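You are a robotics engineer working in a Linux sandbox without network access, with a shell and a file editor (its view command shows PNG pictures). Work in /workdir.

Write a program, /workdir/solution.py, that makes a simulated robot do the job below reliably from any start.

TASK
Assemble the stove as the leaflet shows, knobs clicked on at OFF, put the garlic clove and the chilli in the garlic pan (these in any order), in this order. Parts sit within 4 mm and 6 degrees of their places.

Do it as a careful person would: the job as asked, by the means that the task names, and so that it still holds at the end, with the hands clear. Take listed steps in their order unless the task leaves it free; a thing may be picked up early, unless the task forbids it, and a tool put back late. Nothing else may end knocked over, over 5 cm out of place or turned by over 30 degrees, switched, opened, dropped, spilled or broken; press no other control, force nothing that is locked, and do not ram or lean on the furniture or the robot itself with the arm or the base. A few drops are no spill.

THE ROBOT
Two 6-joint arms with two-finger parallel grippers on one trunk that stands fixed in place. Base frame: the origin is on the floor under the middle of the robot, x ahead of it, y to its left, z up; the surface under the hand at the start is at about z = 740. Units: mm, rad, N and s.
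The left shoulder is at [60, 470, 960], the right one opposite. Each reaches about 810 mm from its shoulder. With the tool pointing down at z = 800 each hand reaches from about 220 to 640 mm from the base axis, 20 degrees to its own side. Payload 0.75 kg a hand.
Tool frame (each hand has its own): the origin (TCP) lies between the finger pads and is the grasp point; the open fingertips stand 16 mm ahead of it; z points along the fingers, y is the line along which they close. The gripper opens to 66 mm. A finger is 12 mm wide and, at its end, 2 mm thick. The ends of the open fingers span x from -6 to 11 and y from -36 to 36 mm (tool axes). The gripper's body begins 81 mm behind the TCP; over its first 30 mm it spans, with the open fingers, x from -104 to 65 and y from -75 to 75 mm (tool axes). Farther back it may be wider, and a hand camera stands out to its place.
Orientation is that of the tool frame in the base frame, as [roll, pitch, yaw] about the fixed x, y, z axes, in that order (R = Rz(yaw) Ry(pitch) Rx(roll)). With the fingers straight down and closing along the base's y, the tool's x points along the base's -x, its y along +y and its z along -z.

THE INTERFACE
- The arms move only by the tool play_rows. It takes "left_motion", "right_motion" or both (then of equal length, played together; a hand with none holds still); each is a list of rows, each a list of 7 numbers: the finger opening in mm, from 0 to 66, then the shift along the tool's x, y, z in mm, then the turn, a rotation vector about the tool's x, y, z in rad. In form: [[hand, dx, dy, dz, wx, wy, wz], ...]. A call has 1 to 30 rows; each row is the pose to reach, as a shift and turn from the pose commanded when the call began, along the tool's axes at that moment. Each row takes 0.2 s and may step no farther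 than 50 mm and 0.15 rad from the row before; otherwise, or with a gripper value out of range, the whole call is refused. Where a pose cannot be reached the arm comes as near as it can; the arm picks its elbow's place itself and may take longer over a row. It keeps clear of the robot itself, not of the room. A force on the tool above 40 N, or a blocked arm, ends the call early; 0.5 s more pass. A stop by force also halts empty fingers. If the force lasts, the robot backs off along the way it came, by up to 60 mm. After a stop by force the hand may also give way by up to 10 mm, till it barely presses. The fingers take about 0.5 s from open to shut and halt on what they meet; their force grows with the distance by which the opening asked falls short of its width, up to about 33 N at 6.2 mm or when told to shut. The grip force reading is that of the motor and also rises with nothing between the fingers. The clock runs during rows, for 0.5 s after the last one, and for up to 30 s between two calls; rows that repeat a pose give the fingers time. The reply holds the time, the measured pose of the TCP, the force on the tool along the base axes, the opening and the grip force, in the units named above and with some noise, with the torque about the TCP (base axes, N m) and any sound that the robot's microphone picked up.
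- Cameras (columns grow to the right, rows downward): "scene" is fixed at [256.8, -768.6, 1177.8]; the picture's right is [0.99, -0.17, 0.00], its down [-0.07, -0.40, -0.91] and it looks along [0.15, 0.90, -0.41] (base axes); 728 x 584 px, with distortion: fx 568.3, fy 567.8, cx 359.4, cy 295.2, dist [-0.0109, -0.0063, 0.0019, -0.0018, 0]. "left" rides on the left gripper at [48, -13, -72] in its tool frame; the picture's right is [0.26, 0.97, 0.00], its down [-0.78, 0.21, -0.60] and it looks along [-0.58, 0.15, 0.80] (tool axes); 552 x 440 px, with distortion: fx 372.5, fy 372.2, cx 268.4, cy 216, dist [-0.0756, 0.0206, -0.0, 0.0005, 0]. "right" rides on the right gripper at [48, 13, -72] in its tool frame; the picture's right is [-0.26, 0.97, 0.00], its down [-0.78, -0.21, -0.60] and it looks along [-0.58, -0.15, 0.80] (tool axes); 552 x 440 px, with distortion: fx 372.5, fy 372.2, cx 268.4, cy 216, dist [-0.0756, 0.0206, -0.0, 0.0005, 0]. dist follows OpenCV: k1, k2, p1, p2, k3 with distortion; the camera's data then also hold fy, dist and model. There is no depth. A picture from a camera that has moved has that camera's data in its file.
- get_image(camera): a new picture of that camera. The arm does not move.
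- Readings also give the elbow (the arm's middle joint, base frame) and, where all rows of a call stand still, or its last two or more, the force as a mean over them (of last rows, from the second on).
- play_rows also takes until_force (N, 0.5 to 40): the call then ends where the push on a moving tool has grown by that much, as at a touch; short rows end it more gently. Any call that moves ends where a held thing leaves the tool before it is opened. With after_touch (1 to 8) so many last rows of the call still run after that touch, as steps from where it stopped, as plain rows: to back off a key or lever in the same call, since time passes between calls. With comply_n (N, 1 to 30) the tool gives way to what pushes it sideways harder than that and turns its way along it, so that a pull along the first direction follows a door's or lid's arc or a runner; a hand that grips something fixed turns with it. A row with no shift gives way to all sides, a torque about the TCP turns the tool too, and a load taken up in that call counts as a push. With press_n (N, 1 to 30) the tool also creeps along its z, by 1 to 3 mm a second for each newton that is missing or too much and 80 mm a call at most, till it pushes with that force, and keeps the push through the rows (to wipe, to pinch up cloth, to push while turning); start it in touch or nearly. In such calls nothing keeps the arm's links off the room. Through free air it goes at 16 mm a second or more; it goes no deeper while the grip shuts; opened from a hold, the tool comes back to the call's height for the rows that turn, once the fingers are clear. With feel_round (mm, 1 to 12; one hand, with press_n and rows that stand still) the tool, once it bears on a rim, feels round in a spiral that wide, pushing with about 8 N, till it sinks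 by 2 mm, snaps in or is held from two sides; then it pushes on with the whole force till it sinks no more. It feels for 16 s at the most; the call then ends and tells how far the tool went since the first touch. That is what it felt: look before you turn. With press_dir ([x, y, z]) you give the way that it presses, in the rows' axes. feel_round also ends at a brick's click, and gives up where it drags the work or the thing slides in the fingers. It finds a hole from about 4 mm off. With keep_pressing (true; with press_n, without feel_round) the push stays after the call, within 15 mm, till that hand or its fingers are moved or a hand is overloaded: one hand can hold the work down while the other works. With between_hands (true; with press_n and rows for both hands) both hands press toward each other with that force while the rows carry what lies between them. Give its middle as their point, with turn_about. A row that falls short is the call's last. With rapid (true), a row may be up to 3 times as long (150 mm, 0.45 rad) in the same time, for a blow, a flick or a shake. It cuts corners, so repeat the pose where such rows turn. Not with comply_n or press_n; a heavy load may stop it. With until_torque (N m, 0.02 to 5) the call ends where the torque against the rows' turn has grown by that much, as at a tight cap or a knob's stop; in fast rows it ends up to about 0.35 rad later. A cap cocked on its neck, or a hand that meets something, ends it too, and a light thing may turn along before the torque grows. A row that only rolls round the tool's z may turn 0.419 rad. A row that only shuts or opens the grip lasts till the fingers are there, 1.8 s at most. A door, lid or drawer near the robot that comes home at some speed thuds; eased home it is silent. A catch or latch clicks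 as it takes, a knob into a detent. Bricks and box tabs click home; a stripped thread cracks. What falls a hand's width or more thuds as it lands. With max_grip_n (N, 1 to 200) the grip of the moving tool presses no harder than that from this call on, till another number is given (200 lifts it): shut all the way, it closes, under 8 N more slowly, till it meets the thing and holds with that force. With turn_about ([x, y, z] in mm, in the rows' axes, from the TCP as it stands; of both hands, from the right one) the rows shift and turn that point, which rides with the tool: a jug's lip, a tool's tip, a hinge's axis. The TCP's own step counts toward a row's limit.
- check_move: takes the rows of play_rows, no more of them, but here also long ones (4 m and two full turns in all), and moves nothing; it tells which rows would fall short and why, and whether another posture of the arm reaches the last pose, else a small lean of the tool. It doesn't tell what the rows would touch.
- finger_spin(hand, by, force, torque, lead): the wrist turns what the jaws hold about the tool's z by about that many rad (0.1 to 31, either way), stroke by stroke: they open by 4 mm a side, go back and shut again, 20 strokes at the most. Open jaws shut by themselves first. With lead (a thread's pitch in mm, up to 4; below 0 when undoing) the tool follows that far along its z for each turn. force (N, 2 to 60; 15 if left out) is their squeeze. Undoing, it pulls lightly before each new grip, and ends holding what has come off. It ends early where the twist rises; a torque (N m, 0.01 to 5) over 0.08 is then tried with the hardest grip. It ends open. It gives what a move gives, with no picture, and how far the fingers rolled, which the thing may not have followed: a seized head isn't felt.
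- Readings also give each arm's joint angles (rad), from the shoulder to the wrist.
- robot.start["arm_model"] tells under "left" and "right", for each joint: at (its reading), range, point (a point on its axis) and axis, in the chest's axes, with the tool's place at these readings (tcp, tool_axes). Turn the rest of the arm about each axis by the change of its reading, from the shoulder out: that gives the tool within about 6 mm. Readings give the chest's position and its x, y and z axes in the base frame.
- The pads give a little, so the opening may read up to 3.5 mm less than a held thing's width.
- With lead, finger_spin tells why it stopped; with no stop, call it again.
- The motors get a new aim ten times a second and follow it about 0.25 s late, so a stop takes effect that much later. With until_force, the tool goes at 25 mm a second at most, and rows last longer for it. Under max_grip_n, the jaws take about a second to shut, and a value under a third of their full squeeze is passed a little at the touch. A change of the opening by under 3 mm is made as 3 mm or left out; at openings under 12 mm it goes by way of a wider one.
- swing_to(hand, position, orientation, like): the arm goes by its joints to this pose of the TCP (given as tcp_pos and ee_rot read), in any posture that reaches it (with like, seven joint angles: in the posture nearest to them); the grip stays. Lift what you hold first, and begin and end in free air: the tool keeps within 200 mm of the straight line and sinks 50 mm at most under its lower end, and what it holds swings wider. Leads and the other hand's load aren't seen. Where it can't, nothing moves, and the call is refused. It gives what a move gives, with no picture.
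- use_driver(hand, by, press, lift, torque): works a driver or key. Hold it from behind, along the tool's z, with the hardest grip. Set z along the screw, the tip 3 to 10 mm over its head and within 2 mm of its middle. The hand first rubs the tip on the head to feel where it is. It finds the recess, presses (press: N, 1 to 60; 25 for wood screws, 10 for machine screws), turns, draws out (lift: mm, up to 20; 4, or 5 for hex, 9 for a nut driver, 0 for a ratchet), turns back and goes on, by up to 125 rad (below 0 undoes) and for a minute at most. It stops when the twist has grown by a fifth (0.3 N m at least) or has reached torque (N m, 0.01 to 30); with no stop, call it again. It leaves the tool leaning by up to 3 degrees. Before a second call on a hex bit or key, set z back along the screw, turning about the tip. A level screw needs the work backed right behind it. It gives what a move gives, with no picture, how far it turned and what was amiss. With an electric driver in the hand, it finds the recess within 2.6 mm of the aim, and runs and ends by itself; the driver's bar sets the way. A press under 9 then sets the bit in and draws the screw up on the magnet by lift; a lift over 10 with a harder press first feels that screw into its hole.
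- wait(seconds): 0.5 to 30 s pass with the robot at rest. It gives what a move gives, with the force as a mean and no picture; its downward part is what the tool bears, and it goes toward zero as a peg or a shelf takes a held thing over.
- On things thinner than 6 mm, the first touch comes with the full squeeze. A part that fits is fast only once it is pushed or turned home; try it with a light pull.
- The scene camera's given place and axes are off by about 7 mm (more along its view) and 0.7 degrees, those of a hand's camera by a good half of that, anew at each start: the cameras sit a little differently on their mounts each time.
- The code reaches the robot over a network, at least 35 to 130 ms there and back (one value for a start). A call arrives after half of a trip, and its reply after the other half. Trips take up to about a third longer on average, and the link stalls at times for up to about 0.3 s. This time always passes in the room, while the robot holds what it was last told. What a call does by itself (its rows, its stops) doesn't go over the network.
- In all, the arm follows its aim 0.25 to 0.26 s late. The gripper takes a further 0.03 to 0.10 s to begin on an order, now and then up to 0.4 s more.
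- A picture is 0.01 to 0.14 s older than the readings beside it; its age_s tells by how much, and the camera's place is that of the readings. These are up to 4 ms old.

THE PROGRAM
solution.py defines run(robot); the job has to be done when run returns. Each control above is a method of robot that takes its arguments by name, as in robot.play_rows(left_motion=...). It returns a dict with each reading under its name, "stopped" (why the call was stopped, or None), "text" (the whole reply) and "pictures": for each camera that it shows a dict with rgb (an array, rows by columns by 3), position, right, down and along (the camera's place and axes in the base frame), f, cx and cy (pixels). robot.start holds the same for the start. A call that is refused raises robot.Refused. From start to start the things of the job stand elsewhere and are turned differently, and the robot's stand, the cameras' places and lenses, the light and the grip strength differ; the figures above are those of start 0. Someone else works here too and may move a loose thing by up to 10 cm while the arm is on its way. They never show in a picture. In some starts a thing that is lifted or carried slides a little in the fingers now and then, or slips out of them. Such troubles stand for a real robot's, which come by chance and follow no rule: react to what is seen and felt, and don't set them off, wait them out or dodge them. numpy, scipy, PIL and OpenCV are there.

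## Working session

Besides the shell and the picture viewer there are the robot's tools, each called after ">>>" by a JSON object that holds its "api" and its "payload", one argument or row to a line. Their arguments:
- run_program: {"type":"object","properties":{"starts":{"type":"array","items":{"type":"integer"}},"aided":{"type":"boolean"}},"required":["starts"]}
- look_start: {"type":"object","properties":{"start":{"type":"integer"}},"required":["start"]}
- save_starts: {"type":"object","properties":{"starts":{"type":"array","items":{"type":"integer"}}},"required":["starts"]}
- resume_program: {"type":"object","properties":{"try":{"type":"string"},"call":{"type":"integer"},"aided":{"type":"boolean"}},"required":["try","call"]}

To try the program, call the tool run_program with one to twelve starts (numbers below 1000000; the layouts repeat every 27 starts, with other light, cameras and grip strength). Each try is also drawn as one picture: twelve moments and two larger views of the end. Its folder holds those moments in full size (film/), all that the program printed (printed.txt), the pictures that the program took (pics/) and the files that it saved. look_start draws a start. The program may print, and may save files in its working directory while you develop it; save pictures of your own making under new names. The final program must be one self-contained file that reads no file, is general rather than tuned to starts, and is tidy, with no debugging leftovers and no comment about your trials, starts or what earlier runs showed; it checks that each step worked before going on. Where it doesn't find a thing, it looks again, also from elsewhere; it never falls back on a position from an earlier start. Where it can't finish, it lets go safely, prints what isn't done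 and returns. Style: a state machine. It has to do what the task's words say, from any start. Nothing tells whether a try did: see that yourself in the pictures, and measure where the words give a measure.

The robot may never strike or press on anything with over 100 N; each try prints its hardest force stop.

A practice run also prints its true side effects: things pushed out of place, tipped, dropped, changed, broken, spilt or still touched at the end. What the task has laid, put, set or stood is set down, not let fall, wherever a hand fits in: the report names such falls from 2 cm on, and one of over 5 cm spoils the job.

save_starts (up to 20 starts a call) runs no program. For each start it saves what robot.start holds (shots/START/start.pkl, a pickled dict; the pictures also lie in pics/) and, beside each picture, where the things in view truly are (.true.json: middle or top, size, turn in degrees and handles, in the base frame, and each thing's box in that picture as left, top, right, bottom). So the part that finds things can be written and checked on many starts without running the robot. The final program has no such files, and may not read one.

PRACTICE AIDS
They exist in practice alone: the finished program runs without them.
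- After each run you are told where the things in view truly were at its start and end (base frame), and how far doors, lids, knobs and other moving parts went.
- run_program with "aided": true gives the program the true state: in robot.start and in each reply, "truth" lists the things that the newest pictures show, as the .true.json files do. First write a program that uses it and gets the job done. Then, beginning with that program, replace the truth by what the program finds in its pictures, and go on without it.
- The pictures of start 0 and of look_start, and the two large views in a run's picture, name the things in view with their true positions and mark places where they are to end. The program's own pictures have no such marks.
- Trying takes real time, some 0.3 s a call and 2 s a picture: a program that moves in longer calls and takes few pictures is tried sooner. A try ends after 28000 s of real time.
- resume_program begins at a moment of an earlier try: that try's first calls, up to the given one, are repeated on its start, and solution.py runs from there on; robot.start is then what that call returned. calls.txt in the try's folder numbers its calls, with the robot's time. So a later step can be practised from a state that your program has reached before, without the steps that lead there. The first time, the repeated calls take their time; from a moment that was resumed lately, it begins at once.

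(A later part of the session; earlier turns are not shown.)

```bash
cd /workdir && cat src/e_parts.py
```

```text
# ---------------------------------------------------------------- the kinds of parts

class Solid:
    """An upright block with rounded corners in its owner's frame, or a ring round a hollow that flares upward."""

    def __init__(self, top, radius=0.0, half=(0, 0), at=(0, 0), yaw=0.0, hollow=-np.inf, flare=0.0):
        self.top, self.radius, self.half, self.hollow, self.flare = top, radius, np.array(half), hollow, flare
        self.pose = turn(z=yaw) @ shift(*at)

    def distance(self, points):
        local = (points - self.pose[:3, 3]) @ self.pose[:3, :3]
        plan, heights = local[:, :2], local[:, 2]
        beyond = np.abs(plan) - self.half
        aside = np.linalg.norm(np.maximum(beyond, 0), axis=1) + np.minimum(beyond.max(1), 0) - self.radius
        within = (self.hollow + self.flare * heights - np.linalg.norm(plan, axis=1)) / np.hypot(1, self.flare)
        return np.max([aside, within, heights - self.top, -heights], 0)

    def corners(self):
        ways = apply(turn(z=np.pi / 16), circle(1, 0))
        plan = ways * self.radius + np.sign(ways) * np.r_[self.half, 0]
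        if self.half.any():
            plan = path(plan, step=25, closed=True).points
        return apply(self.pose, np.r_[plan, plan + [0, 0, self.top]])


def pinch(point, past, tilt=0.0, slope=0.0):
    """Tool pose that pinches across y at a point, with the fingertips that far past it.

    The fingers lean by tilt about the line of closing, and that line rises toward -y by slope.
    """
    return shift(*point) @ turn(x=-slope) @ turn(y=tilt) @ DOWN @ shift(-PADS_X, 0, past - TIPS_Z)


def pinches(point, lowest, ways, tilts):
    """Level pinches round a point whose fingertips reach down to the height lowest."""
    return [upright(*point, way) @ pinch((0, 0, 0), (point[2] - lowest - 5 * abs(np.sin(tilt))) / np.cos(tilt), tilt)
            for way in ways for tilt in tilts]


def rim_pinches(radius, height, past, slope, bearings, tilts):
    """Pinches on a sloping wall, with the hand either way round."""
    return [turn(z=bearing - np.pi / 2) @ pinch((0, radius, height), past, tilt, slope)
            @ shift(PADS_X) @ turn(z=flip) @ shift(-PADS_X)
            for bearing in bearings for tilt in tilts for flip in (0, np.pi)]


def slope_of(grasp):
    return np.arcsin(abs(grasp[2, 1]))


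ROUND = np.arange(24) * np.pi / 12
BOTH_WAYS = (0, np.pi)
TILTS = (0, -0.15, 0.15, -0.3, 0.3, -0.45, -0.58, -0.7, -0.82)


class Kind:
    """What a sort of part looks like, the room that it takes and how it is held.

    A mark is the part of its edges that tells the heading of an otherwise round thing; slack is by how many
    mm its outline may differ from the model, and hue bounds the ratios of red to green and to blue on it.
    A thing that is held by its rim droops till the rim has about the slope hang, and lands on its far edge
    first, whose radius and height are its heel. An open-work thing has bars that fingers can reach between,
    and a light one lines up with fingers that close on it askew.
    """

    def __init__(self, name, edges, solids, grasps, width, gape, period=0.0, mark=None, slack=0.4, hue=None,
                 contrast=0.03, force=200.0, levels=(TRAY_Z, TOP_Z), hang=None, heel=None, rim=None, guesses=4,
                 bars=None, light=False):
        self.name, self.body, self.mark, self.solids, self.grasps = name, edges, mark, solids, grasps
        self.width, self.gape, self.period, self.slack, self.hue, self.force = width, gape, period, slack, hue, force
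        self.contrast, self.levels, self.hang, self.edges = contrast, levels, hang, edges + mark if mark else edges
        self.heel, self.rim, self.bars, self.light = heel, rim, bars or solids, light
        self.corners = np.concatenate([solid.corners() for solid in solids])
        self.radius = np.linalg.norm(self.corners[:, :2], axis=1).max()
        self.height = self.corners[:, 2].max()
        self.focus = (self.corners.min(0) + self.corners.max(0)) / 2
        self.cell = float(np.clip(np.linalg.norm(edges.points[:, :2], axis=1).max() / 18, 1.3, 3.0))
        self.pattern = self.edges[::max(1, len(self.edges.points) // 90) | 1]
        self.stances = headings(np.arange(0, period, min(0.2, 2.2 * self.cell / self.radius)) if period else [0.0])
        self.guises, self.guesses, self.sway, self.odds, self.waist = [self], guesses, 0.01, 0.0, None

    def may_lie(self, tilts, spins=(0.0,), **changes):
        """Adds the guise of such a thing after a fall, leaning by one of the tilts after a spin about its own axis.

        A guise with a waist has to be stood up again: it is pinched at that height, and falls onto its foot
        when it is let go leaning by less than its tipping.
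        """
        guise = copy.copy(self)
        guise.stances, guise.guesses, guise.sway, guise.odds = [], 12, 0.12, -0.08
        vars(guise).update(changes)
        for tilt, spin in itertools.product(tilts, spins):
            pose = turn(x=tilt) @ turn(z=spin) @ shift(z=-self.height / 2)
            pose[2, 3] -= apply(pose, guise.corners)[:, 2].min()
            count = max(21, 2.2 * self.radius / self.cell) if self.period else 1 + 21 * np.sin(tilt)
            guise.stances += [yaw @ pose for yaw in headings(np.linspace(0, 2 * np.pi, round(count), endpoint=False))]
        self.guises.append(guise)

    def may_topple(self, figure, tilts, spins=(0.0,), **changes):
        self.may_lie(tilts, spins, **dict(
            dict(edges=figure, pattern=figure, body=figure, mark=None, corners=np.concatenate(figure.pieces),
                 cell=1.6, guesses=120, slack=0.7, force=15.0), **changes))

    def opening(self, twist):
        """How wide the fingers are opened that come at the thing askew by this angle."""
        return min(OPEN, self.gape + self.radius * np.sin(abs(twist)))

    def reaches(self, view, pose, miss):
        """How many pixels to seek for the edges, round by round, if the pose may be that many mm off."""
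        scale = view.lens[0, 0] / np.linalg.norm(view.pose[:3, 3] - pose[:3, 3])
        last = max(2.0, self.slack * scale / 0.6)
        return np.geomspace(max(miss * scale, 2 * last), last, 4)

    def refine(self, views, pose, spread):
        spread = np.array(spread) * [1, 1, 1, 1, 1, 1 if self.period else 1e-3]
        return fit(views, self.edges, pose, spread, self.reaches(views[0], pose, 1.5 * spread[0]))

    def merit(self, view, match, share=0.77):
        """From 0 to 1: how sure it is that the match shows such a thing, of which that share should be in view."""
        seen, found = match.shares(slice(len(self.body.points)), self.contrast)
        points = apply(match.pose, self.body.points)
        if self.hue and view.off_hue(view.project(points), self.hue).sum() >= 0.55 * view.shows(points).sum():
            return 0.0
        return found * min(1.0, 0.5 + 0.5 * seen / share) * (seen > 0.3 * share)

    def marked(self, match):
        """From 0 to 1: how sure the heading of the match is; it is enough that one kind of the mark's edges shows."""
        kinds = self.mark.kinds if self.mark else ()
        shares = (match.shares(len(self.body.points) + np.flatnonzero(kinds == kind), 0.08) for kind in set(kinds))
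        return max((found * min(1.0, 2 * seen) for seen, found in shares), default=1.0)

    def candidates(self, view, centre, radius):
        """Things of this kind that seem to stand about centre, the best first."""
        things, spread = [], (3 if self.waist else 4,) * 2 + (1.3 + 20 * self.sway, self.sway, self.sway, 0.15)
        for pose in view.search(self.pattern, centre, radius, self.stances, self.cell, self.guesses, 0.5, self.hue):
            match = self.refine([view], pose, spread)
            if self.mark and self.period and self.merit(view, match) > 0.4:
                foot = match.pose[:3, 3]
                turned = [self.refine([view], upright(*foot, heading(guess)), (2, 2, 1, self.sway, self.sway, 0.15))
                          for guess in view.search(self.mark, foot, self.cell, self.stances, self.cell, 3, 0.4)]
                match = max(turned + [match], key=lambda each: self.marked(each) + self.merit(view, each))
            things.append(Thing(self, match.pose, self.merit(view, match), self.marked(match) > 0.55))
        return sorted(things, key=Thing.rank, reverse=True)

    def confirm(self, pose, view, views):
        """The thing that one of the views shows at this pose, as all of them place it."""
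        ray, spread = unit(pose[:3, 3] - view.pose[:3, 3]), (2, 2, 2, self.sway, self.sway, 0.1)
        pose = max((self.refine(views, moved(pose, depth * ray), spread) for depth in np.arange(-24, 25, 8)),
                   key=lambda match: match.found).pose
        matches = [self.refine([each], pose, (1, 1, 1, 0.02, 0.02, 0.02)) for each in views]
        merits = sorted(self.merit(each, match, 0.55) for each, match in zip(views, matches))
        plausible = min(abs(lean(stance) - lean(pose)) for stance in self.stances) < 0.3
        headed = np.median([self.marked(match) for match in matches]) > 0.55
        return Thing(self, pose, plausible * np.mean(merits[1:] + merits), headed)

    def near(self, view, frame, pose, spread, tries=120):
        """The thing that the view shows about this pose, which may be off by the spread along the frame's axes."""
        edges = self.edges.seen_from(apply(inverse(pose), view.pose[:3, 3])).at(inverse(frame) @ pose)
        reaches = self.reaches(view, pose, 3.5)
        starts = np.random.default_rng(0).normal(size=(tries, 6)) * np.linspace(0, 3, tries)[:, None] ** 0.5
        expected = fit([view], self.edges, pose, [1e-3] * 6, reaches[-1:])
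        share = np.clip(0.8 * expected.shares(slice(len(self.body.points)), FAINT)[0], 0.1, 0.4)
        unmarked = expected.shares(slice(len(self.body.points), None), FAINT)[0] < 0.3
        best, most = None, -np.inf
        for count, start in enumerate(starts):
            match = fit([view], edges, frame, spread, reaches, start * spread)
            strain = np.linalg.norm(to_vector(inverse(frame) @ match.pose) / spread)
            match.pose = match.pose @ inverse(frame) @ pose
            thing = Thing(self, match.pose, self.merit(view, match, share), unmarked or self.marked(match) > 0.5)
            if thing.rank() - 0.02 * strain > most:
                best, most = thing, thing.rank() - 0.02 * strain
            if best.headed and best.merit > 0.92 - 0.002 * count:
                break
        return best


class Thing:
    """A part that has been seen: how sure that is, whether its heading is known and which step it serves."""

    def __init__(self, kind, pose, merit=1.0, headed=True):
        self.kind, self.pose, self.merit, self.headed = kind, pose, merit, headed
        self.step = None

    def rank(self):
        return self.merit + 0.2 * self.headed + self.kind.odds

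    def middle(self):
        return apply(self.pose, (0, 0, self.kind.height / 2))

    def bottom(self):
        return apply(self.pose, self.kind.corners)[:, 2].min()

    def distance(self, points, closely=False):
        local = apply(inverse(self.pose), points)
        return np.min([solid.distance(local) for solid in (self.kind.bars if closely else self.kind.solids)], axis=0)

    def hulls(self):
        return [apply(self.pose, solid.corners()) for solid in self.kind.solids]

    def clashes(self, other):
        """Whether the two claim the same place."""
        here, there = self.pose[:3, 3], other.pose[:3, 3]
        middles = np.array([here + [0, 0, 9], there + [0, 0, 9]])
        return abs(here[2] - there[2]) < 10 and min(np.linalg.norm(here - there) - 18, other.distance(middles)[0],
                                                    self.distance(middles)[1]) < 0


def lathed(*profile):
    """Corners of a round body with these (radius, height) pairs."""
    return np.concatenate([circle(radius, z, 28) for radius, z in profile])


def head(name, crown, spigot, bore):
    edges = (ring(bore, 43.5, DARK, count=20) + ring(spigot - 1.4, 43.5, count=36) + ring(crown, 36.6)
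             + ring(spigot, 37, outward=1, up=0, count=36) + ring(crown, 25.5, outward=1, up=-0.2))
    kind = Kind(name, edges, [Solid(43.5, crown)], pinches((0, 0, 31), 23, ROUND, TILTS), 2 * crown,
                min(OPEN, 2 * crown + 14), force=8.0)
    figure = Figure([lathed((17, 0), (17, 17.5)), lathed((17, 17.5), (crown, 26.2), (crown, 36.8)),
                     lathed((spigot, 36.8), (spigot, 42), (spigot - 1.4, 43.5))], ANY,
                    ring(bore + 0.5, 43.5, count=16), ring(spigot - 1.4, 43.5, count=20),
                    ring(17, 0, up=-1, count=20), ring(bore + 1.9, 0, up=-1, count=16))
    kind.may_topple(figure, np.linspace(0.3, np.pi, 11), waist=31, tipping=0.4, hue=((0.9, 1.0), (1.4, 2.0)))
    return kind


def cap(name, radius, shoulder_z, foot_z, *top):
    edges = joined([ring(radius, shoulder_z, WARM, -1, 0.35, 60), ring(radius - 0.1, foot_z, WARM, 1, -0.05, 60), *top])
    kind = Kind(name, edges, [Solid(11, radius)], pinches((0, 0, 4), 1, ROUND, TILTS), 2 * radius,
                min(OPEN, 2 * radius + 14), slack=0.6, hue=((1.0, 1.3), (2.0, 30)), contrast=0.08, force=6.0)
    disc, recess = [lathed((radius, 0), (radius, 8), (radius - 3, 10.5))], ring(radius - 6, 0, up=-1, count=36)
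    figure = Figure(disc, WARM)
    kind.may_topple(figure, (0.4, 0.7, 1.0), waist=4.5, tipping=1.15, guesses=20, odds=-0.15)
    kind.may_topple(Figure(disc, WARM, recess), (2.2, 2.5, 2.8, np.pi), waist=4.5, tipping=1.15, guesses=20,
                    body=figure, mark=recess, odds=0.12)
    return kind


def food(name, outline, half_length, hue, contrast):
    kind = Kind(name, rounded(outline, 9, WARM), [Solid(18, 10, (half_length - 10, 0))],
                pinches((-4, 0, 9), 2.5, BOTH_WAYS, TILTS), 19, 36, 2 * np.pi, slack=2.0, hue=hue, contrast=contrast,
                force=5.0, levels=(TRAY_Z, TOP_Z, GRATE_Z + 3), guesses=20, light=True)
    mirrored = rounded(np.array(outline)[::-1] * [1, -1, 1], 9, WARM)
    kind.may_lie([0.0], edges=mirrored, pattern=mirrored, body=mirrored, guesses=20, sway=0.01, odds=0.0)
    return kind


def support_edges():
    arms = []
    for k in range(8):
        inner, outer = (51, 126) if k % 2 else (34.4, 90)
        lines = [path([(inner, 1.8), (inner, -1.8)], 33.6, DARK, face=(1, 0, 0.3))]
        for side in (1, -1):
            lines += [path([(inner + 1, 1.8 * side), (outer - 8, 1.8 * side)], 33.6, side, 5.5, (0, -side, 0.3)),
                      path([(inner + 1, 1.8 * side), (outer - 14, 1.8 * side)], 24.1, side, 5.5, (0, side, 0))]
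            if k % 2 == 0:
                lines.append(rod((88.3, 8 * side, 3), (88.3, 80 * side, 3), 2.7, DARK, 8))
        arms.append(joined(lines).at(turn(z=k * np.pi / 4)))
    return joined(arms)


def handle_edges():
    """The handle's outline as it shows against wood, and that of its bright top."""
    core, top = (path(side[::-1], kind=LIGHT, step=6) + path(np.multiply(side, [1, -1, 1]), kind=LIGHT, step=6)
                 for side in ([(97, 4.1, 41), (125, 5.3, 47.2), (160, 6.5, 53), (205, 5.8, 60)],
                              [(112, 4.9, 46.3), (160, 7.6, 55), (198, 7.6, 61)]))
    return Edges(core.points, core.directions, COLD, girths=-3.1) + top


SPOON_SIDE = np.array([(-109.6, 2.5, 3), (-105.2, 6.6, 4), (20, 6.7, 4), (31.5, 7.7, 4), (41.3, 11.9, 3),
                       (53.7, 17.2, 3), (68, 20.9, 3), (82.4, 21.7, 3), (95, 19.4, 3), (105.1, 12.3, 3),
                       (110.3, 4, 3)])
GARLIC_OUTLINE = [(-18, 4, 3), (-14.4, -4.3, 5), (-8.2, -8.9, 8), (-1, -10.5, 8), (7.2, -7.4, 6), (13.3, -1.2, 3),
                  (17.8, 6.3, 1), (8.1, 7.8, 4), (-2, 9.4, 7), (-12, 10, 6)]
CHILLI_OUTLINE = [(-28.1, 2.8, 5), (-25.1, -3.1, 7), (-19.1, -7.2, 8), (-7.9, -9, 8), (3.9, -8, 7), (17.1, -3.7, 4),
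                  (29.7, 4.6, 1), (15, 5.6, 3.5), (-2, 6.6, 7), (-21.2, 9.7, 8), (-26, 8, 6)]
HANDLE_SIDE = np.array([125.0, 8.4, 43.0])

BOWL = Kind("drip bowl", ring(75.8, 25.5, count=72) + ring(32.7, 2.5, count=48)
            + ring(50.7, 2.5, outward=-0.7, up=0.7, count=48) + ring(76, 17.5, outward=1, up=-0.1, count=48),
            [Solid(27, 76, hollow=48, flare=1.0)], rim_pinches(71.8, 21.0, 10, 0.77, ROUND, (0, -0.3, 0.3)), 8, 18,
            hang=1.17, heel=(76, 17.5), rim=(73, 0, 25))
LARGE_HEAD, SMALL_HEAD = head("large burner head", 28, 21.3, 8.1), head("small burner head", 22, 15.5, 6.6)
LARGE_CAP = cap("large burner cap", 28.6, 9.4, 0)
SMALL_CAP = cap("small burner cap", 22.8, 7.6, -1.2, ring(13, 9.7, count=20))
SUPPORT = Kind("pan support", support_edges(), [Solid(34, half=(91, 91))],
               [turn(z=way) @ grasp for way in ROUND[::6] for grasp in pinches((43, 0, 29), 20, BOTH_WAYS, TILTS)],
               4, 28, np.pi / 2, bars=[Solid(6, 3, (0, 88), (88, 0), way) for way in ROUND[::6]]
               + [Solid(34, 3, (29 + 9 * (k % 2), 0), (62 + 26 * (k % 2), 0), way) for k, way in enumerate(ROUND[::3])])
KNOB = Kind("stove knob", rounded_ring(19.2, 2.3, 4.7, DARK, 60)[np.abs(circle(1, 0, 60)[:, 1]) > 0.4],
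            [Solid(8, 19), Solid(25, 2, (15, 4))], pinches((0, 0, 17), 9, BOTH_WAYS, TILTS), 11, 30, 2 * np.pi,
            path(rectangle(7, 1.55), 25, LIGHT, 2.0, closed=True).at(shift(9)), slack=0.7, contrast=0.06,
            force=10.0, light=True)
SPOON = Kind("stirring spoon", rounded(np.r_[SPOON_SIDE * [1, -1, 1], SPOON_SIDE[::-1]], 6, WARM, 5),
             [Solid(11, 7.5, (102, 0)), Solid(11, 22, (8, 0), (80, 0))],
             [grasp for x in (8, -25, -55, -80) for grasp in pinches((x, 0, 5), 1, BOTH_WAYS, TILTS)], 14, 28,
             2 * np.pi, slack=0.9, hue=((1.1, 1.5), (2.2, 8)), contrast=0.1, force=18.0, levels=(TRAY_Z + 8, GRATE_Z))
PAN = Kind("garlic pan", ring(85.9, 35.3, count=72) + ring(80.8, 35, count=60),
           [Solid(38, 87, hollow=66), Solid(61, 10, (62, 0), (145, 0))],
           [grasp for slope in (0.5, 0.35) for grasp in rim_pinches(
               78.5, 25, 12, slope, np.radians(np.arange(20, 341, 8)), np.linspace(-0.625, 0.625, 11))], 5, 26,
           2 * np.pi, handle_edges(), slack=0.8, levels=(TABLE_Z, GRATE_Z), hang=0.6, heel=(65, 0), rim=(86, 0, 30))
GARLIC = food("garlic clove", GARLIC_OUTLINE, 18, ((0.9, 1.0), (1.45, 2.6)), 0.04)
CHILLI = food("chilli", CHILLI_OUTLINE, 30, ((2.0, 2.0), (30, 30)), 0.25)

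BOWL.may_lie((0.15, 0.35, 0.55), guesses=25)
SUPPORT.may_lie((0.2, 0.4), (0, np.pi / 4))
SPOON.may_lie([0.25], (-np.pi / 2, np.pi / 2))
PAN.may_lie([0.0])
KNOB.may_topple(Figure([lathed((19.5, 0), (17.7, 8)), box_points((-17.3, 17.3), (-5.5, 5.5), (8, 25))], DARK),
                (0.5, 1.0, 1.5, 1.85, 2.25, 2.7, np.pi), (0, np.pi / 2), waist=5, tipping=0.8, width=38, gape=54)
```

```bash
cd /workdir && cat src/h_plan.py
```

```text
# ---------------------------------------------------------------- the leaflet's steps, and who carries what

class Place:
    """Where a part is set down. It engages from the height entry on; it is let go at the height gap, or in touch.

    The overlap is how far a finger then lies under it.
    """

    def __init__(self, pose, entry=0.0, gap=None, overlap=0.0, clicks=False, tolerance=2.8, angle=0.075):
        self.pose, self.entry, self.gap, self.overlap, self.clicks = pose, entry, gap, overlap, clicks
        self.tolerance, self.angle, self.exact = tolerance, angle, tolerance < 5

    def equals(self, kind):
        """All poses of such a part that count as this one."""
        period = kind.period or ROUND[1]
        return [self.pose @ turn(z=yaw) for yaw in np.arange(0, 2 * np.pi - 0.01, period)]

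    def misfit(self, thing):
        """How far the thing's foot, or the middle of its length, is off, as a share of what is allowed."""
        twist = wrap(heading(thing.pose) - heading(self.pose), thing.kind.period) if thing.kind.period else 0.0
        offsets = apply(thing.pose - self.pose, [(0, 0, 0), (thing.kind.focus[0], 0, 0)])
        return max(np.hypot(*offsets.T[:2]).max() / self.tolerance, np.hypot(twist, lean(thing.pose)) / self.angle,
                   abs(offsets[0, 2]) / (3.2 if self.exact else self.tolerance))


class Step:
    """One part to be brought to one of its places, if need be by way of a depot that both arms reach."""

    def __init__(self, name, kind, places, depots=()):
        self.name, self.kind, self.places, self.depots = name, kind, places, depots
        self.thing, self.tries, self.nudges, self.picks = None, 0, 0, []
        self.done = self.confirmed = self.clicked = self.reviewed = False

    def covers(self, other):
        here, there = self.places[0].pose[:3, 3], other.places[0].pose[:3, 3]
        return np.hypot(*(here - there)[:2]) < 5 and self.kind.radius > other.kind.radius

    def misfit(self, thing):
        return min(place.misfit(thing) for place in self.places)


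def loose(x, y, z, yaws=(0.0,), gap=None):
    return [Place(upright(x, y, z, yaw), gap=gap, tolerance=14.0, angle=np.inf) for yaw in yaws]


def leaflet():
    """The steps in their order."""
    def burner(side, z, yaw=0.0):
        return upright(BURNER_X, side * SIDE_Y, z, yaw)

    sides = {LARGE: "large", SMALL: "small"}
    panel = loose(*PANEL)
    steps = [Step(f"drip bowl in the {name} well", BOWL, [Place(burner(side, BOWL_Z), 26, 13.5, 12, tolerance=3.3)],
                  loose(-32, -197, FRAME_Z)) for side, name in sides.items()]
    steps += [Step(f"{kind.name} on its jet", kind, [Place(burner(side, HEAD_Z), TOP_Z - HEAD_Z)], panel)
              for side, kind in ((LARGE, LARGE_HEAD), (SMALL, SMALL_HEAD))]
    steps += [Step(f"{kind.name} on its head", kind, [Place(burner(side, CAP_Z), 7)], panel)
              for side, kind in ((LARGE, LARGE_CAP), (SMALL, SMALL_CAP))]
    steps += [Step(f"pan support over the {name} burner", SUPPORT, [Place(burner(side, TOP_Z), 6, tolerance=3.3)])
              for side, name in sides.items()]
    steps += [Step(f"knob on the {name} burner's spindle", KNOB,
                   [Place(upright(SPINDLE_X, side * SIDE_Y, TOP_Z + 1), 10, clicks=True, tolerance=4.0)],
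                   loose(-102, -200, TOP_Z, ROUND)) for side, name in sides.items()]
    steps.append(Step("spoon in its rest", SPOON, [Place(upright(0, 0, TOP_Z + 1), 7)],
                      loose(-30, -178, GRATE_Z, [1.3])))
    steps.append(Step("pan on the small burner", PAN, [Place(burner(SMALL, GRATE_Z, np.radians(-125)), 30, 0.5)],
                      loose(BURNER_X, -SIDE_Y, GRATE_Z, ROUND)))
    steps += [Step(f"{kind.name} in the pan", kind,
                   [Place(burner(SMALL, GRATE_Z + 3, yaw) @ shift(0, aside), gap=4.0, tolerance=22.0, angle=np.inf)
                    for yaw in ROUND for aside in (-20, 20)], loose(-120, -185, TOP_Z, ROUND, gap=1.0))
              for kind in (GARLIC, CHILLI)]
    return steps


BACK, PUSH_GAPE = 45.0, 34.0
AWKWARD = 2.2
TWISTS = (0.0, 0.45, -0.45, 0.9, -0.9, 1.25, -1.25)


class Move:
    """An arm, its grasp in the thing's frame, and the place and pose that it brings the thing to.

    Fingers that come at the thing askew turn it by the twist as they close.
    """

    def __init__(self, cost, arm, grasp, place, goal, twist=0.0):
        self.cost, self.arm, self.grasp, self.place, self.goal = cost, arm, grasp, place, goal
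        self.twist, self.pick = twist, turn(z=twist) @ grasp
        self.pivot = apply(grasp, (0, 0, 5))
        self.across = unit(self.pivot * [-1, -1, 0])

    def droop(self, held):
        """By how much a thing that is held so has sunk on the side away from the pinch."""
        return np.arcsin((self.grasp @ held)[:3, 2] @ self.across)

    def drooping(self, held, droop):
        """The held pose after the thing has rocked on the pads to this droop."""
        return held @ rocked(self.pivot, self.across, droop - self.droop(held))


def effort(arm, scene, thing, pose, tool, twist=0.0):
    """How awkward this tool pose is, with the thing at that pose; infinite if the arm can't take it."""
    tools = [tool, tool @ shift(z=-BACK)]
    postures = np.array([arm.joints_for(each) for each in (tool, tools[-1], moved(tool, (0, 0, 60)))])
    if not all(within_limits(joints) for joints in postures) or np.ptp(postures[:, 5]) > 2:
        return np.inf
    there = Thing(thing.kind, pose)
    body = min(scene.room(tools, HAND_BODY, thing), there.distance(apply(tool, HAND_BODY)).min())
    way_in = [tool @ shift(z=-back) for back in (0, 7, 14, 25, BACK)]
    graze = -scene.room(way_in, fingers(thing.kind.opening(twist)), thing, True)
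    if body < 7 or graze > 5:
        return np.inf
    margin = np.minimum(postures - JOINT_LOW, JOINT_HIGH - postures).min()
    return (lean(tool @ DOWN) + 0.06 / (margin + 0.06) + 0.08 * np.abs(postures[0, [3, 5]]).sum() + 8 / body
            + (graze > 0) * (2 + graze))


def drawback(arm, kind, grasp):
    """What speaks against a grasp wherever it is used: a long lever, much droop or a poor view of the thing."""
    if kind.hang:
        return 3 * max(0, 0.5 - slope_of(grasp)) + 0.04 * max(0, 84 - (grasp @ arm.calibration.mount)[2, 3])
    return 0.01 * np.linalg.norm(grasp[:2, 3]) * (kind is SPOON)


def repetition(arm, tool, tried):
    """What speaks against a tool pose that is like those (arm, pose) pairs that have been tried before."""
    return 0.4 * sum(other is arm and np.abs(tool - pose)[:3, :3].max() < 0.25 for other, pose in tried)


def best_move(arm, scene, thing, start, places, tried=(), twist=0.0):
    """The least awkward way for this arm to bring the thing from start to one of the places, or None."""
    start = start @ turn(z=twist)
    picks = sorted((effort(arm, scene, thing, start, start @ grasp, twist) + drawback(arm, thing.kind, grasp)
                    + repetition(arm, start @ grasp, tried), k) for k, grasp in enumerate(thing.kind.grasps))
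    goals = [(place, goal) for place in places for goal in place.equals(thing.kind)
             if scene.room([goal], thing.kind.corners + [0, 0, 4], thing) > 0 or len(places) == 1]
    best = None
    for rank, (cost, k) in enumerate(picks):
        if cost == np.inf or best and (cost > best.cost - 0.2 or rank * len(goals) > 250):
            break
        grasp = thing.kind.grasps[k]
        posture, slant = arm.joints_for(start @ grasp), max(0, lean(grasp @ DOWN) - 0.2) * (not thing.kind.hang)
        for place, goal in goals:
            last = moved(goal, (0, 0, place.gap or 0))
            total = (cost + effort(arm, scene, thing, last, last @ grasp)
                     + 0.12 * np.abs(arm.joints_for(goal @ grasp) - posture)[3:].sum() + 3 * slant * place.exact)
            if total < (best.cost if best else np.inf):
                best = Move(total, arm, grasp, place, goal, twist)
    return best


def righting(arm, scene, thing, spots, tried):
    """The move by which this arm best turns a toppled thing toward upright and sets it on a spot, or None."""
    kind, options, best = thing.kind, [], None
    for tilt in np.arange(-np.pi, np.pi, 0.1):
        picks = []
        for way in ROUND:
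            tool = thing.pose @ upright(0, 0, kind.waist, way) @ pinch((0, 0, 0), 8, tilt)
            short = max(0, thing.bottom() + 0.5 - apply(tool, fingers(kind.gape))[:, 2].min()) / max(-tool[2, 2], 1e-3)
            if short < 8 and tool[2, 2] < -0.55:
                tool = tool @ shift(z=-short)
                picks.append((effort(arm, scene, thing, thing.pose, tool) + repetition(arm, tool, tried)
                              + 2 * slope_of(tool) + 0.05 * short, inverse(thing.pose) @ tool))
        if not picks:
            continue
        cost, grasp = min(picks, key=lambda pick: pick[0])
        for slant in np.arange(-1.4, 1.45, 0.1):
            pose = turn(y=slant) @ DOWN @ inverse(grasp)
            pose[:3, 3] -= np.r_[apply(pose, (0, 0, kind.waist))[:2], apply(pose, kind.corners)[:, 2].min()]
            options.append((cost + 2.5 * lean(pose) + 3 * (lean(pose) > kind.tipping), abs(slant), grasp, pose))
    for cost, slant, grasp, pose in sorted(options, key=lambda option: option[0] + option[1]):
        if cost + slant + 0.3 >= (best.cost if best else np.inf):
            break
        for spot, yaw in itertools.product(spots, ROUND[::2]):
            goal = upright(*spot, yaw) @ pose
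            may_roll_off = spot[2] == TOP_Z and lean(pose) > kind.tipping
            total = cost + effort(arm, scene, thing, goal, goal @ grasp) + may_roll_off
            if total < (best.cost if best else np.inf):
                best = Move(total, arm, grasp, Place(goal, tolerance=np.inf), goal)
    return best


def pan_push(arm, scene, pan, goal):
    """The first and last tool pose and the direction of a push toward the goal, on rim or handle; or None."""
    twist = wrap(heading(pan.pose) - heading(goal))
    offset = apply(inverse(goal), pan.pose[:3, 3])[:2]
    bearing = np.arctan2(offset[1], offset[0])
    touches = [(apply(turn(z=way), PAN.rim), way) for way in bearing + np.array([0, -0.4, 0.4]) if abs(wrap(way)) > 0.3]
    if abs(twist) * PAN.focus[0] > np.hypot(*offset):
        touches = [(HANDLE_SIDE * [1, np.sign(twist), 1], np.sign(twist) * np.pi / 2)] if abs(twist) < 0.4 else []
    for spot, way in touches:
        outward, pushes = turn(z=way)[:3, 0], []
        for grasp in pinches(spot - outward * PUSH_GAPE / 2, spot[2] - 4, (way - np.pi / 2, way + np.pi / 2), TILTS):
            start = moved(goal @ grasp, apply(pan.pose, spot + 4 * outward) - apply(goal, spot))
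            pushes.append((effort(arm, scene, pan, pan.pose, start), start, goal @ grasp))
        cost, start, end = min(pushes, key=lambda push: push[0])
        if cost < np.inf:
            return start, end, -goal[:3, :3] @ outward
    return None


def bowl_press(arm, scene, bowl, goal):
    """The same for a press with shut fingers on that side of a drip bowl's rim which rides up on the well's edge."""
    half = (bowl.pose - goal)[:3, 3] * [0.5, 0.5, 0]
    bearing, back = np.arctan2(half[1], half[0]), half + (7 + 2.8 * np.linalg.norm(half)) * UP
    spot = apply(upright(*goal[:3, 3], bearing), BOWL.rim) + half
    cost, end = min(((effort(arm, scene, bowl, bowl.pose, moved(tool, back)), tool)
                     for tool in pinches(spot, spot[2], bearing + ROUND[::4], TILTS)), key=lambda press: press[0])
    return (moved(end, back), end, -UP) if cost < np.inf else None


def cheapest(moves):
    return min(filter(None, moves), key=lambda move: move.cost, default=None)


def plan(arms, scene, step, thing):
    """The next move for the step, or None: straight to its place, to a depot from which the left arm goes on, or,
    for a light thing that is hemmed in, to a clearing."""
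    def move_to(places):
        return cheapest(best_move(arm, scene, thing, thing.pose, places, step.picks, twist) for arm in arms)

    spots = scene.clearings(thing)
    if thing.kind.waist:
        return cheapest(righting(arm, scene, thing, spots, step.picks) for arm in arms)
    for twist in TWISTS if thing.kind.light else TWISTS[:1]:
        best = move_to(step.places)
        for depot in [depot for depot in step.depots if not best or best.cost > AWKWARD and depot.misfit(thing) > 1]:
            move = move_to([depot])
            onward = move and best_move(arms[0], scene, thing, depot.pose, step.places)
            if onward:
                move.cost = max(move.cost, onward.cost) + 0.8
                best = cheapest([best, move])
        if not best and thing.kind.light:
            best = move_to([place for spot in spots for place in loose(*spot, ROUND, 1.0) if place.misfit(thing) > 1])
        if best:
            return best
    return None
```

```bash
cd /workdir && cat src/i_job.py
```

```text
# ---------------------------------------------------------------- the job

class State(enum.Enum):
    (CALIBRATE, SURVEY, PLAN, SEEK, APPROACH, GRASP, CARRY, SET_DOWN, CLICK, RELEASE, CHECK, CENTRE, RECOVER, REVIEW,
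     FINISH) = range(15)


class Stopped(Exception):
    """A move in free air was cut short."""


SURVEY_SPOTS = {"right": [(-110, -370), (-110, -520), (30, -530), (30, -380), (170, -380), (170, -530)],
                "left": [(0, 380), (200, 380), (280, 0), (280, -170)]}
TRAY_KINDS = (BOWL, LARGE_HEAD, SMALL_HEAD, LARGE_CAP, SMALL_CAP, KNOB, SPOON, GARLIC, CHILLI)
HUNTING_GROUND = box_points(np.arange(-160, 330, 160), np.arange(-720, 600, 160), [TABLE_Z])
CERTAIN, SURE, LIKELY = 0.76, 0.7, 0.6
HOVER, DROOP = 24.0, 35.0
CLICK_FORCES, CLICK_DEPTHS = (25, 30), (14, 28, 45)
MOST_TRIES, MOST_STOPS = 12, 20


class Job:
    """The state machine: each state is a method that returns the next state."""

    def __init__(self, robot):
        self.robot = robot
        self.arms = [Arm(robot, "left"), Arm(robot, "right")]
        self.scene = Scene()
        self.steps = leaflet()
        self.arm = self.step = self.move = self.held = self.source = None
        self.surveys = self.stops = self.setbacks = 0

    def run(self):
        state = State.CALIBRATE
        while state:
            try:
                state = getattr(self, state.name.lower())()
            except (Stopped, self.robot.Refused):
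                state = State.RECOVER if state not in (State.CALIBRATE, State.FINISH) else None
            except Exception as fault:
                print(f"Fault in {state.name}: {fault!r}")
                state = State.FINISH if state is not State.FINISH else None
        undone = [step.name for step in self.steps if not step.done]
        print("Not done: " + "; ".join(undone) if undone else "All done.")

    # ---- moving and looking

    def park(self):
        arm = self.arm
        if arm:
            home = arm.calibration.foot @ upright(330, -arm.mirror * 430, 950) @ DOWN
            self.travel(arm, home)
            self.arm = None

    def travel(self, arm, goal):
        """Brings the arm to the goal, the other one being out of the way."""
        if self.arm is not arm:
            self.park()
            self.arm = arm
        arm.synchronise()
        arm.drift = np.eye(4)
        load = self.load() if self.held is not None else None
        if not arm.follow(route(arm, self.scene, goal, load, 22 + 12 * self.setbacks)):
            raise Stopped

    def load(self):
        self.step.thing.pose = self.arm.pose @ self.held
        return self.step.thing

    def look(self, corrected=True):
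        """A view from the working arm, whose own pose may be corrected by the stove where that shows."""
        arm = self.arm
        view = arm.view(arm.picture(), arm.joints)
        if self.held is not None:
            self.load()
        near = np.linalg.norm(LETTERING.points - view.pose[:3, 3], axis=1) < 190
        match = self.bare(view).locate(STOVE + LETTERING[near], (0.8, 0.8, 0.6, 0.003, 0.003, 0.003), (6, 4, 2.5, 2))
        if corrected and match.visible.sum() > 25 and match.found > 0.75:
            arm.drift = match.pose @ inverse(view.pose) @ arm.drift
            view.pose = match.pose
        return view

    def bare(self, view):
        """The view without the things that lie on the stove or above it."""
        return view.without(hull for thing in self.scene.things if thing.pose[2, 3] > TRAY_Z + 25
                            for hull in thing.hulls())

    def relocate(self):
        """Looks whether the stove has been shifted; if so the frame follows it, and True is given."""
        views = [self.look_at((x, y, TOP_Z), 260, swing, self.arms[:1], False)
                 for x, y, swing in ((-80, -160, 0.0), (-80, 170, 0.0), (80, -170, 0.6), (80, 170, 0.6))]
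        match = fit([self.bare(view) for view in views if view], STOVE, np.eye(4), (8, 8, 1e-3, 1e-5, 1e-5, 0.03),
                    (30, 18, 10, 5, 2.5))
        if match.found < 0.65 or np.abs(apply(match.pose, OUTLINE.points) - OUTLINE.points).max() < 1.5:
            return False
        back = inverse(match.pose)
        for arm in self.arms:
            arm.calibration.start_from(back @ arm.calibration.origin)
        self.scene.to_base = self.scene.to_base @ match.pose
        for thing in self.scene.things:
            if thing.pose[2, 3] < TRAY_Z + 25 or thing is self.step.thing:
                thing.pose = back @ thing.pose
        return True

    def look_at(self, target, distance, swing=0.0, arms=None, corrected=True, exposed=False):
        """A view of the target from whichever arm can take it, or None."""
        for arm in arms or sorted(self.arms, key=lambda arm: np.linalg.norm(arm.shoulder - target)):
            pose = viewpoint(arm, self.scene, np.array(target, float), distance, swing, exposed=exposed)
            if pose is not None:
                arm.opening = OPEN
                self.travel(arm, pose)
                return self.look(corrected)
        return None

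    def note_things(self, view, kinds, centre, radius):
        """Adds to the scene what the view shows of these kinds, standing on the table or on the stove."""
        for kind in kinds:
            for level in kind.levels:
                for thing in kind.candidates(view, (centre[0], centre[1], level), radius):
                    if thing.merit > LIKELY and abs(self.scene.floor(thing.pose[:3, 3]) - level) < 15:
                        self.scene.add(thing)

    def missing(self):
        """The kinds of which fewer things are known than the job needs."""
        kinds = [step.kind for step in self.steps]
        known = [thing.kind.name for thing in self.scene.things if thing.headed]
        return [kind for kind in dict.fromkeys(kinds) if known.count(kind.name) < kinds.count(kind)]

    def guesses(self, view, centre, radius):
        """What in the view may be the step's thing, in any of its guises; the best first."""
        things = [thing for guise in self.step.kind.guises for thing in guise.candidates(view, centre, radius)]
        return sorted((thing for thing in things if thing.merit > 0.55 and self.scene.admits(thing)),
                      key=Thing.rank, reverse=True)

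    def examine(self, guess):
        """The thing that close looks from three sides show where it was guessed to be, or None."""
        centre = np.r_[guess.middle()[:2], guess.bottom()]
        target = apply(guess.pose, guess.kind.focus)
        views = [self.look_at(target, 190 + guess.kind.radius / 2, swing, exposed=True) for swing in (0.0, 1.1, -1.1)]
        views, things = list(filter(None, views)), []
        for view in views:
            guesses = self.guesses(view, centre, 25) + [guess]
            for guise in self.step.kind.guises:
                things += [guise.confirm(each.pose, view, views)
                           for each in [each for each in guesses if each.kind is guise][:2]]
        return max((thing for thing in things if thing.merit > CERTAIN and thing.headed and self.scene.admits(thing)),
                   key=Thing.rank, default=None)

    def verdict(self):
        """Marks the step as done if its thing sits right; otherwise gives the state that comes next for it."""
        step, offset = self.step, (self.step.thing.pose - self.step.places[0].pose)[:3, 3]
        step.done = (step.misfit(step.thing) < min(1 + 0.06 * step.nudges, 1.2)
                     and step.places[0].clicks == step.clicked)
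        near = step.kind.rim and np.hypot(*offset[:2]) < 17 and offset[2] < 15 and not step.done
        step.nudges += bool(near)
        return State.CENTRE if near and (step.kind is BOWL or step.nudges % 5) else State.PLAN

    def track(self, view, thing, tilt=0.01):
        """The thing as this view shows it near its known pose, or None."""
        kind, tilt = thing.kind, max(tilt, thing.kind.sway / 3)
        spread = (2.5, 2.5, 1.5, tilt, tilt, min(0.1, 3 / kind.radius) if kind.period else 1e-4)
        sights = [kind.near(view, thing.pose, thing.pose, spread, 40)]
        if (sights[0].merit < 0.85 or not sights[0].headed) and lean(thing.pose) < 0.15:
            sights += kind.candidates(view, thing.pose[:3, 3], 25)
        best = max(sights, key=Thing.rank)
        return best if best.merit > LIKELY and best.headed else None

    def inspect(self, step):
        """Measures where the step's thing lies, from two sides unless it is plainly right; tells whether it showed."""
        thing, kind, views = step.thing, step.kind, []
        tilt = 0.01 if kind.period else 0.04
        for swing in (0.0, 0.9, -0.9, 1.8):
            view = self.look_at(apply(thing.pose, kind.focus), 190 + kind.radius / 2, swing, self.arms)
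            sight = view and self.track(view, thing, tilt)
            if sight:
                views = [view] + views * bool(np.linalg.norm((sight.pose - thing.pose)[:3, 3]) < 8)
                thing.pose = (kind.refine(views, sight.pose, (2, 2, 2, tilt, tilt, 0.03)) if views[1:] else sight).pose
                if len(views) == 2 or step.misfit(thing) < 0.7:
                    break
        return bool(views)

    # ---- handling

    def sight_load(self):
        """Measures how the thing lies in the fingers, if it shows there."""
        view, kind, tool = self.look(), self.step.thing.kind, self.arm.pose
        pose, spread = tool @ self.held, (2.5, 1, 2, 0.012, 0.05, 0.015)
        if kind.hang:
            spread = (2, 1.5, 2.5, 0.04, 0.06, 0.04)
            droops = np.arange(0, kind.hang - slope_of(self.move.grasp) + 0.5, 0.07)
            pose = max((kind.near(view, tool, tool @ self.move.drooping(self.held, droop), spread, 10)
                        for droop in droops), key=Thing.rank).pose
        sight = kind.near(view, tool, pose, spread)
        if sight.merit > (LIKELY if kind.hang else SURE):
            self.held = inverse(tool) @ sight.pose

    def holding(self):
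        return self.arm.opening == 0 and self.arm.width > max(0.8, self.step.thing.kind.width - 8)

    def resting(self):
        """The held thing's pose in the tool frame once its place bears it; one that hangs is levelled by that."""
        return self.move.drooping(self.held, 0.0) if self.step.kind.hang else self.held

    def over_goal(self, height):
        """The tool's pose that far over its last one; a hanging thing is kept with its heel over the heel's place."""
        move, heel, offset = self.move, self.step.kind.heel, np.array([0.0, 0.0, height])
        if heel:
            heel = move.across * heel[0] + [0, 0, heel[1]]
            droop = max(0.0, min(height / np.linalg.norm(move.pivot - heel), move.droop(self.held)))
            offset[:2] = (move.goal[:3, :3] @ (apply(rocked(heel, move.across, droop), move.pivot) - move.pivot))[:2]
        return moved(move.goal, offset) @ inverse(self.resting())

    def height(self):
        return (self.arm.pose @ self.resting())[2, 3] - self.move.goal[2, 3]

    def bring(self, height, tolerance=None):
        """Moves the held thing to this height over its goal; gives the height at which it then is."""
        arm, tool = self.arm, self.over_goal(height)
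        if not (arm.settle(tool, tolerance, self.held[:3, 3]) if tolerance else arm.move(tool, 5.0, free=False)):
            raise Stopped
        return self.height()

    def push(self, force, **options):
        """Presses straight down with the force; gives the height over the goal that the thing comes to."""
        arm = self.arm
        down = arm.pose[:3, :3].T @ [0, 0, -1]
        arm.play([arm.command] * 10, press_n=force, press_dir=down.tolist(), max_grip_n=200, **options)
        height = self.height()
        arm.synchronise()
        return height

    def let_go(self, opening, overlap=0.0):
        """Opens the fingers and draws them clear; they go on opening while one of them lies under the thing."""
        arm = self.arm
        arm.synchronise()
        arm.grip(opening)
        self.held, start = None, arm.pose
        for back in np.arange(3, overlap + 1, 3):
            arm.opening = opening + 2 * back
            arm.move(start @ shift(z=-back), free=False)
        if not arm.move(start @ shift(z=-BACK), 9.0):
            raise Stopped

    def try_again(self):
        """Carries the held thing to its goal anew or, if that keeps failing, back to where it was taken."""
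        self.setbacks += 1
        if self.setbacks == 3:
            self.move.place, self.move.goal = Place(self.source, tolerance=np.inf), self.source
        return State.CARRY if self.setbacks < 6 else State.FINISH

    # ---- the states

    def calibrate(self):
        """Finds the stove and fits both arms' errors to pictures of it."""
        left, right = self.arms
        shots = {arm: [(self.robot.start["pictures"][arm.side], arm.joints)] for arm in self.arms}
        for arm in self.arms:
            arm.synchronise()
        right.move(shift(330, -330, 1000) @ DOWN)
        for count, (x, y) in enumerate(itertools.product((400, 300, 520), (150, 330))):
            left.move(aimed(left, np.array([x, y, TOP_Z]), 320, 0.4, -0.2))
            shots[left].append((left.picture(), left.joints))
            stove = find_stove([left.view(*shot) for shot in shots[left]]) if count else None
            if stove is not None:
                break
        else:
            return State.FINISH
        origin, self.scene.to_base = inverse(stove), stove
        for arm in self.arms:
            arm.calibration.start_from(origin)
            for (x, y), distance, swing, pitch in CALIBRATION_VIEWS[arm.side]:
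                pose = viewpoint(arm, self.scene, np.array([x, y, TOP_Z]), distance, swing, pitch)
                if pose is not None:
                    self.travel(arm, pose)
                    shots[arm].append((arm.picture(), arm.joints))
            if calibrate(arm, shots[arm]) < 4:
                return State.FINISH
            origin = arm.calibration.foot
        return State.SURVEY

    def survey(self):
        """Looks over the table round the stove for the things that are missing, each time from other places."""
        swing, scale = (0.0, 0.5, -0.5, 0.9)[self.surveys % 4], 1 + 0.12 * (self.surveys % 3)
        self.surveys += 1
        wanted = self.missing()
        for arm in self.arms[::-1]:
            kinds = [kind for kind in wanted if (kind in TRAY_KINDS) == (arm.side == "right") or self.surveys > 2]
            for x, y in SURVEY_SPOTS[arm.side] if kinds else ():
                view = self.look_at((x * scale, y * scale, TRAY_Z), 280 * scale, swing, [arm])
                if view:
                    self.note_things(view, kinds, (x * scale, y * scale), 190)
        return State.SURVEY if self.missing() and self.surveys < 3 else State.PLAN

    def plan(self):
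        """Chooses the thing, the arm and the grasp for the first step that isn't done."""
        step = self.step = next((step for step in self.steps if not step.done), None)
        if step is None or not step.reviewed:
            return State.REVIEW
        step.tries += 1
        if step.tries > MOST_TRIES:
            return State.FINISH
        wanted = sum(other.kind is step.kind and not other.done for other in self.steps)
        free = [thing for thing in self.scene.things if thing.kind is step.kind and thing.step is None]
        choice = [step.thing] if step.thing else sorted(free, key=Thing.rank)[-wanted:]
        if not choice:
            return State.SURVEY
        moves = {thing: plan(self.arms, self.scene, step, thing) for thing in choice if thing.headed}
        step.thing = min(choice, key=lambda thing: moves[thing].cost if moves.get(thing) else np.inf)
        step.thing.step, self.move = step, moves.get(step.thing)
        return State.APPROACH if self.move else State.SEEK

    def seek(self):
        """Looks for the step's thing, whichever way it lies: round its last place first, then farther and farther."""
        step, lost = self.step, self.step.thing
        self.scene.things.remove(lost)
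        last, refuted = lost.middle(), []
        grid = sorted(HUNTING_GROUND, key=lambda spot: np.linalg.norm((spot - last)[:2]))
        for count, spot in enumerate([last] * 3 + grid[:14] + [last] * 2):
            view = self.look_at((spot[0], spot[1], self.scene.floor(spot)), 260 + step.kind.radius / 2,
                                (0, 1.1, -1.1, 0.5, -0.5)[(count + step.tries - 1) % 5])
            levels = {*step.kind.levels, step.places[0].pose[2, 3]} if view else ()
            guesses = [guess for level in levels for guess in self.guesses(view, (spot[0], spot[1], level), 130)]
            for guess in sorted(guesses, key=Thing.rank, reverse=True)[:3]:
                if all(np.linalg.norm(guess.middle() - other.middle()) > 25 for other in refuted):
                    refuted.append(guess)
                    thing = self.examine(guess)
                    if thing:
                        step.thing, thing.step = thing, step
                        self.scene.things.append(thing)
                        step.confirmed = np.linalg.norm(thing.middle() - last) < 4
                        return self.verdict()
        return State.FINISH

    def approach(self):
        """Brings the open fingers before the thing and looks whether it is still there."""
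        step, arm, thing = self.step, self.move.arm, self.step.thing
        step.picks.append((arm, thing.pose @ self.move.pick))
        arm.opening = thing.kind.opening(self.move.twist)
        self.travel(arm, thing.pose @ self.move.pick @ shift(z=-BACK))
        sight = self.track(self.look(), thing) or step.confirmed and thing
        step.confirmed = False
        if not sight:
            return State.SEEK
        change = apply(sight.pose, thing.kind.corners) - apply(thing.pose, thing.kind.corners)
        thing.pose = sight.pose
        return State.GRASP if np.linalg.norm(change, axis=1).max() < 14 else State.PLAN

    def grasp(self):
        arm, thing, place = self.arm, self.step.thing, self.move.place
        tool, gape = thing.pose @ self.move.pick, arm.opening
        if not (arm.settle(tool @ shift(z=-24), 1.5) and arm.move(tool, 6.0, free=False)):
            raise Stopped
        if np.linalg.norm(arm.pose[:3, 3] - tool[:3, 3]) > 1.2:
            arm.move(tool, 6.0, free=False)
        before = arm.pose
        arm.grip(0, thing.kind.force)
        thing.pose = thing.pose @ turn(z=self.move.twist)
        if not self.holding() or arm.width > thing.kind.width + 6:
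            self.let_go(gape)
            return State.PLAN
        self.held = inverse(before if thing.kind.hang else arm.pose) @ thing.pose
        self.held[1, 3] = inverse(self.move.grasp)[1, 3]
        self.source, self.setbacks, arm.heard = thing.pose, 0, ""
        if abs(thing.pose[2, 3] - TRAY_Z) < 3 and lean(thing.pose) < 0.05:
            self.scene.vacated.append(thing.pose[:3, 3])
        on_spindle = place.clicks and np.linalg.norm(thing.pose[:3, 3] - place.pose[:3, 3]) < 6
        return State.CLICK if on_spindle else State.CARRY

    def carry(self):
        arm = self.arm
        if not arm.move(moved(arm.pose, (0, 0, 20)), 5.0):
            raise Stopped
        if self.step.kind.hang:
            self.held = self.move.drooping(self.held, self.step.kind.hang - slope_of(self.move.grasp))
        self.travel(arm, self.over_goal(self.move.place.entry + HOVER + DROOP * bool(self.step.kind.hang)))
        self.sight_load()
        return State.SET_DOWN if self.holding() else State.RECOVER

    def set_down(self):
        """Lines the thing up over its place and lowers it till it is borne."""
        place = self.move.place
        for height in np.arange(self.height() - 18, place.entry + 15, -18):
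            self.bring(height, 2.5)
        self.bring(place.entry + 7, 1.5)
        if place.exact:
            self.sight_load()
        self.bring(place.entry + 4, 0.7 if place.exact else 1.5)
        if place.gap is not None:
            self.bring(place.gap + 3)
            self.bring(place.gap)
            return State.RELEASE
        for aim in np.r_[np.arange(place.entry - 2, 2, -4), 0, -3, -6, -9]:
            height = self.bring(aim)
            if height - aim > (3.5 if aim > 0 else 2.2):
                break
        if place.entry and height > 3.5 and self.push(10, feel_round=4) > 3.5:
            return self.try_again()
        return State.CLICK if place.clicks else State.RELEASE

    def click(self):
        """Turns the knob to OFF if need be, and presses it harder and harder till it is heard to snap on."""
        arm = self.arm
        if abs(wrap(heading(self.load().pose) - heading(self.move.goal))) > 0.05:
            self.bring(self.height())
        for force in CLICK_FORCES:
            if "snap" not in arm.heard:
                self.push(force)
        for depth in CLICK_DEPTHS:
            if "snap" not in arm.heard and arm.in_step:
                arm.move(moved(arm.pose, (0, 0, -depth)), 1.6, free=False)
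                arm.play([arm.joints - arm.sag(arm.joints)])
        self.step.clicked |= "snap" in arm.heard
        return State.RELEASE

    def release(self):
        thing, pose = self.step.thing, self.arm.pose @ self.resting()
        thing.pose = pose if thing.kind.waist else upright(*pose[:2, 3], self.move.goal[2, 3], heading(pose))
        self.let_go(thing.kind.gape, self.move.place.overlap)
        self.setbacks = 0
        if thing.kind.waist:
            return State.SEEK
        return State.CHECK if self.move.place in self.step.places else State.PLAN

    def check(self):
        """Looks whether the thing sits in its place."""
        if not self.inspect(self.step):
            return State.SEEK
        return State.CHECK if self.step.misfit(self.step.thing) >= 1 and self.relocate() else self.verdict()

    def centre(self):
        """Presses a drip bowl home with the fingertips, or pushes the pan home with the pad of an open finger."""
        step, arm = self.step, self.arms[0]
        step.tries += 1
        planner, opening = (pan_push, PUSH_GAPE) if step.kind is PAN else (bowl_press, 0.0)
        push = planner(arm, self.scene, step.thing, step.places[0].pose)
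        if push is None or step.tries > MOST_TRIES:
            return State.PLAN
        (start, end, way), arm.opening = push, opening
        self.travel(arm, start @ shift(z=-BACK))
        if not arm.settle(start @ shift(z=-18), 1.0):
            raise Stopped
        arm.move(start, 5.0, free=False)
        extra = 0.0
        for _ in range(4):
            arm.move(moved(end, extra * way), 2.0, free=False)
            lack = (apply(end, TIPS_Z * UP) - apply(arm.pose, TIPS_Z * UP)) @ way
            extra = min(extra + lack, 6.0)
            if lack < 0.5:
                break
        arm.synchronise()
        arm.move(moved(arm.pose, -4 * way), free=False)
        arm.move(arm.pose @ shift(z=-BACK), 9.0)
        step.thing.pose = step.places[0].pose.copy()
        return State.CHECK

    def recover(self):
        """After a stop: a thing still held is carried anew, a lost one is sought."""
        self.stops += 1
        if self.stops > MOST_STOPS:
            return State.FINISH
        if self.held is not None and self.holding():
            return self.try_again()
        lost = self.held is not None and self.load()
        self.setbacks = 0 if lost else min(self.setbacks + 1, 3)
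        self.let_go(lost.kind.gape if lost else self.arm.opening)
        if not lost:
            self.relocate()
        return State.SEEK if lost else State.PLAN

    def review(self):
        """Looks again at the open parts that the coming step covers, or at last at all; a shifted one is done anew."""
        coming, done = self.step, [step for step in self.steps if step.done]
        for count, step in enumerate(done):
            if (not coming or coming.covers(step)) and not any(later.covers(step) for later in done[count:]):
                self.step, seen = step, self.inspect(step)
                if not seen or step.misfit(step.thing) > 1.25:
                    step.done, step.tries = False, step.tries + 1
                    return State.CHECK if step.tries <= MOST_TRIES else State.FINISH
        if coming:
            coming.reviewed = True
        return State.PLAN if coming else State.FINISH

    def finish(self):
        """Lowers a thing still held till it touches, lets go and takes the hand away."""
        if self.held is not None:
            drop = TABLE_Z - self.load().pose[2, 3]
            self.arm.move(moved(self.arm.pose, (0, 0, drop)), 5.0, free=False, until_force=8)
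            self.let_go(self.step.thing.kind.gape)
        self.park()
        return None


def run(robot):
    Job(robot).run()
```

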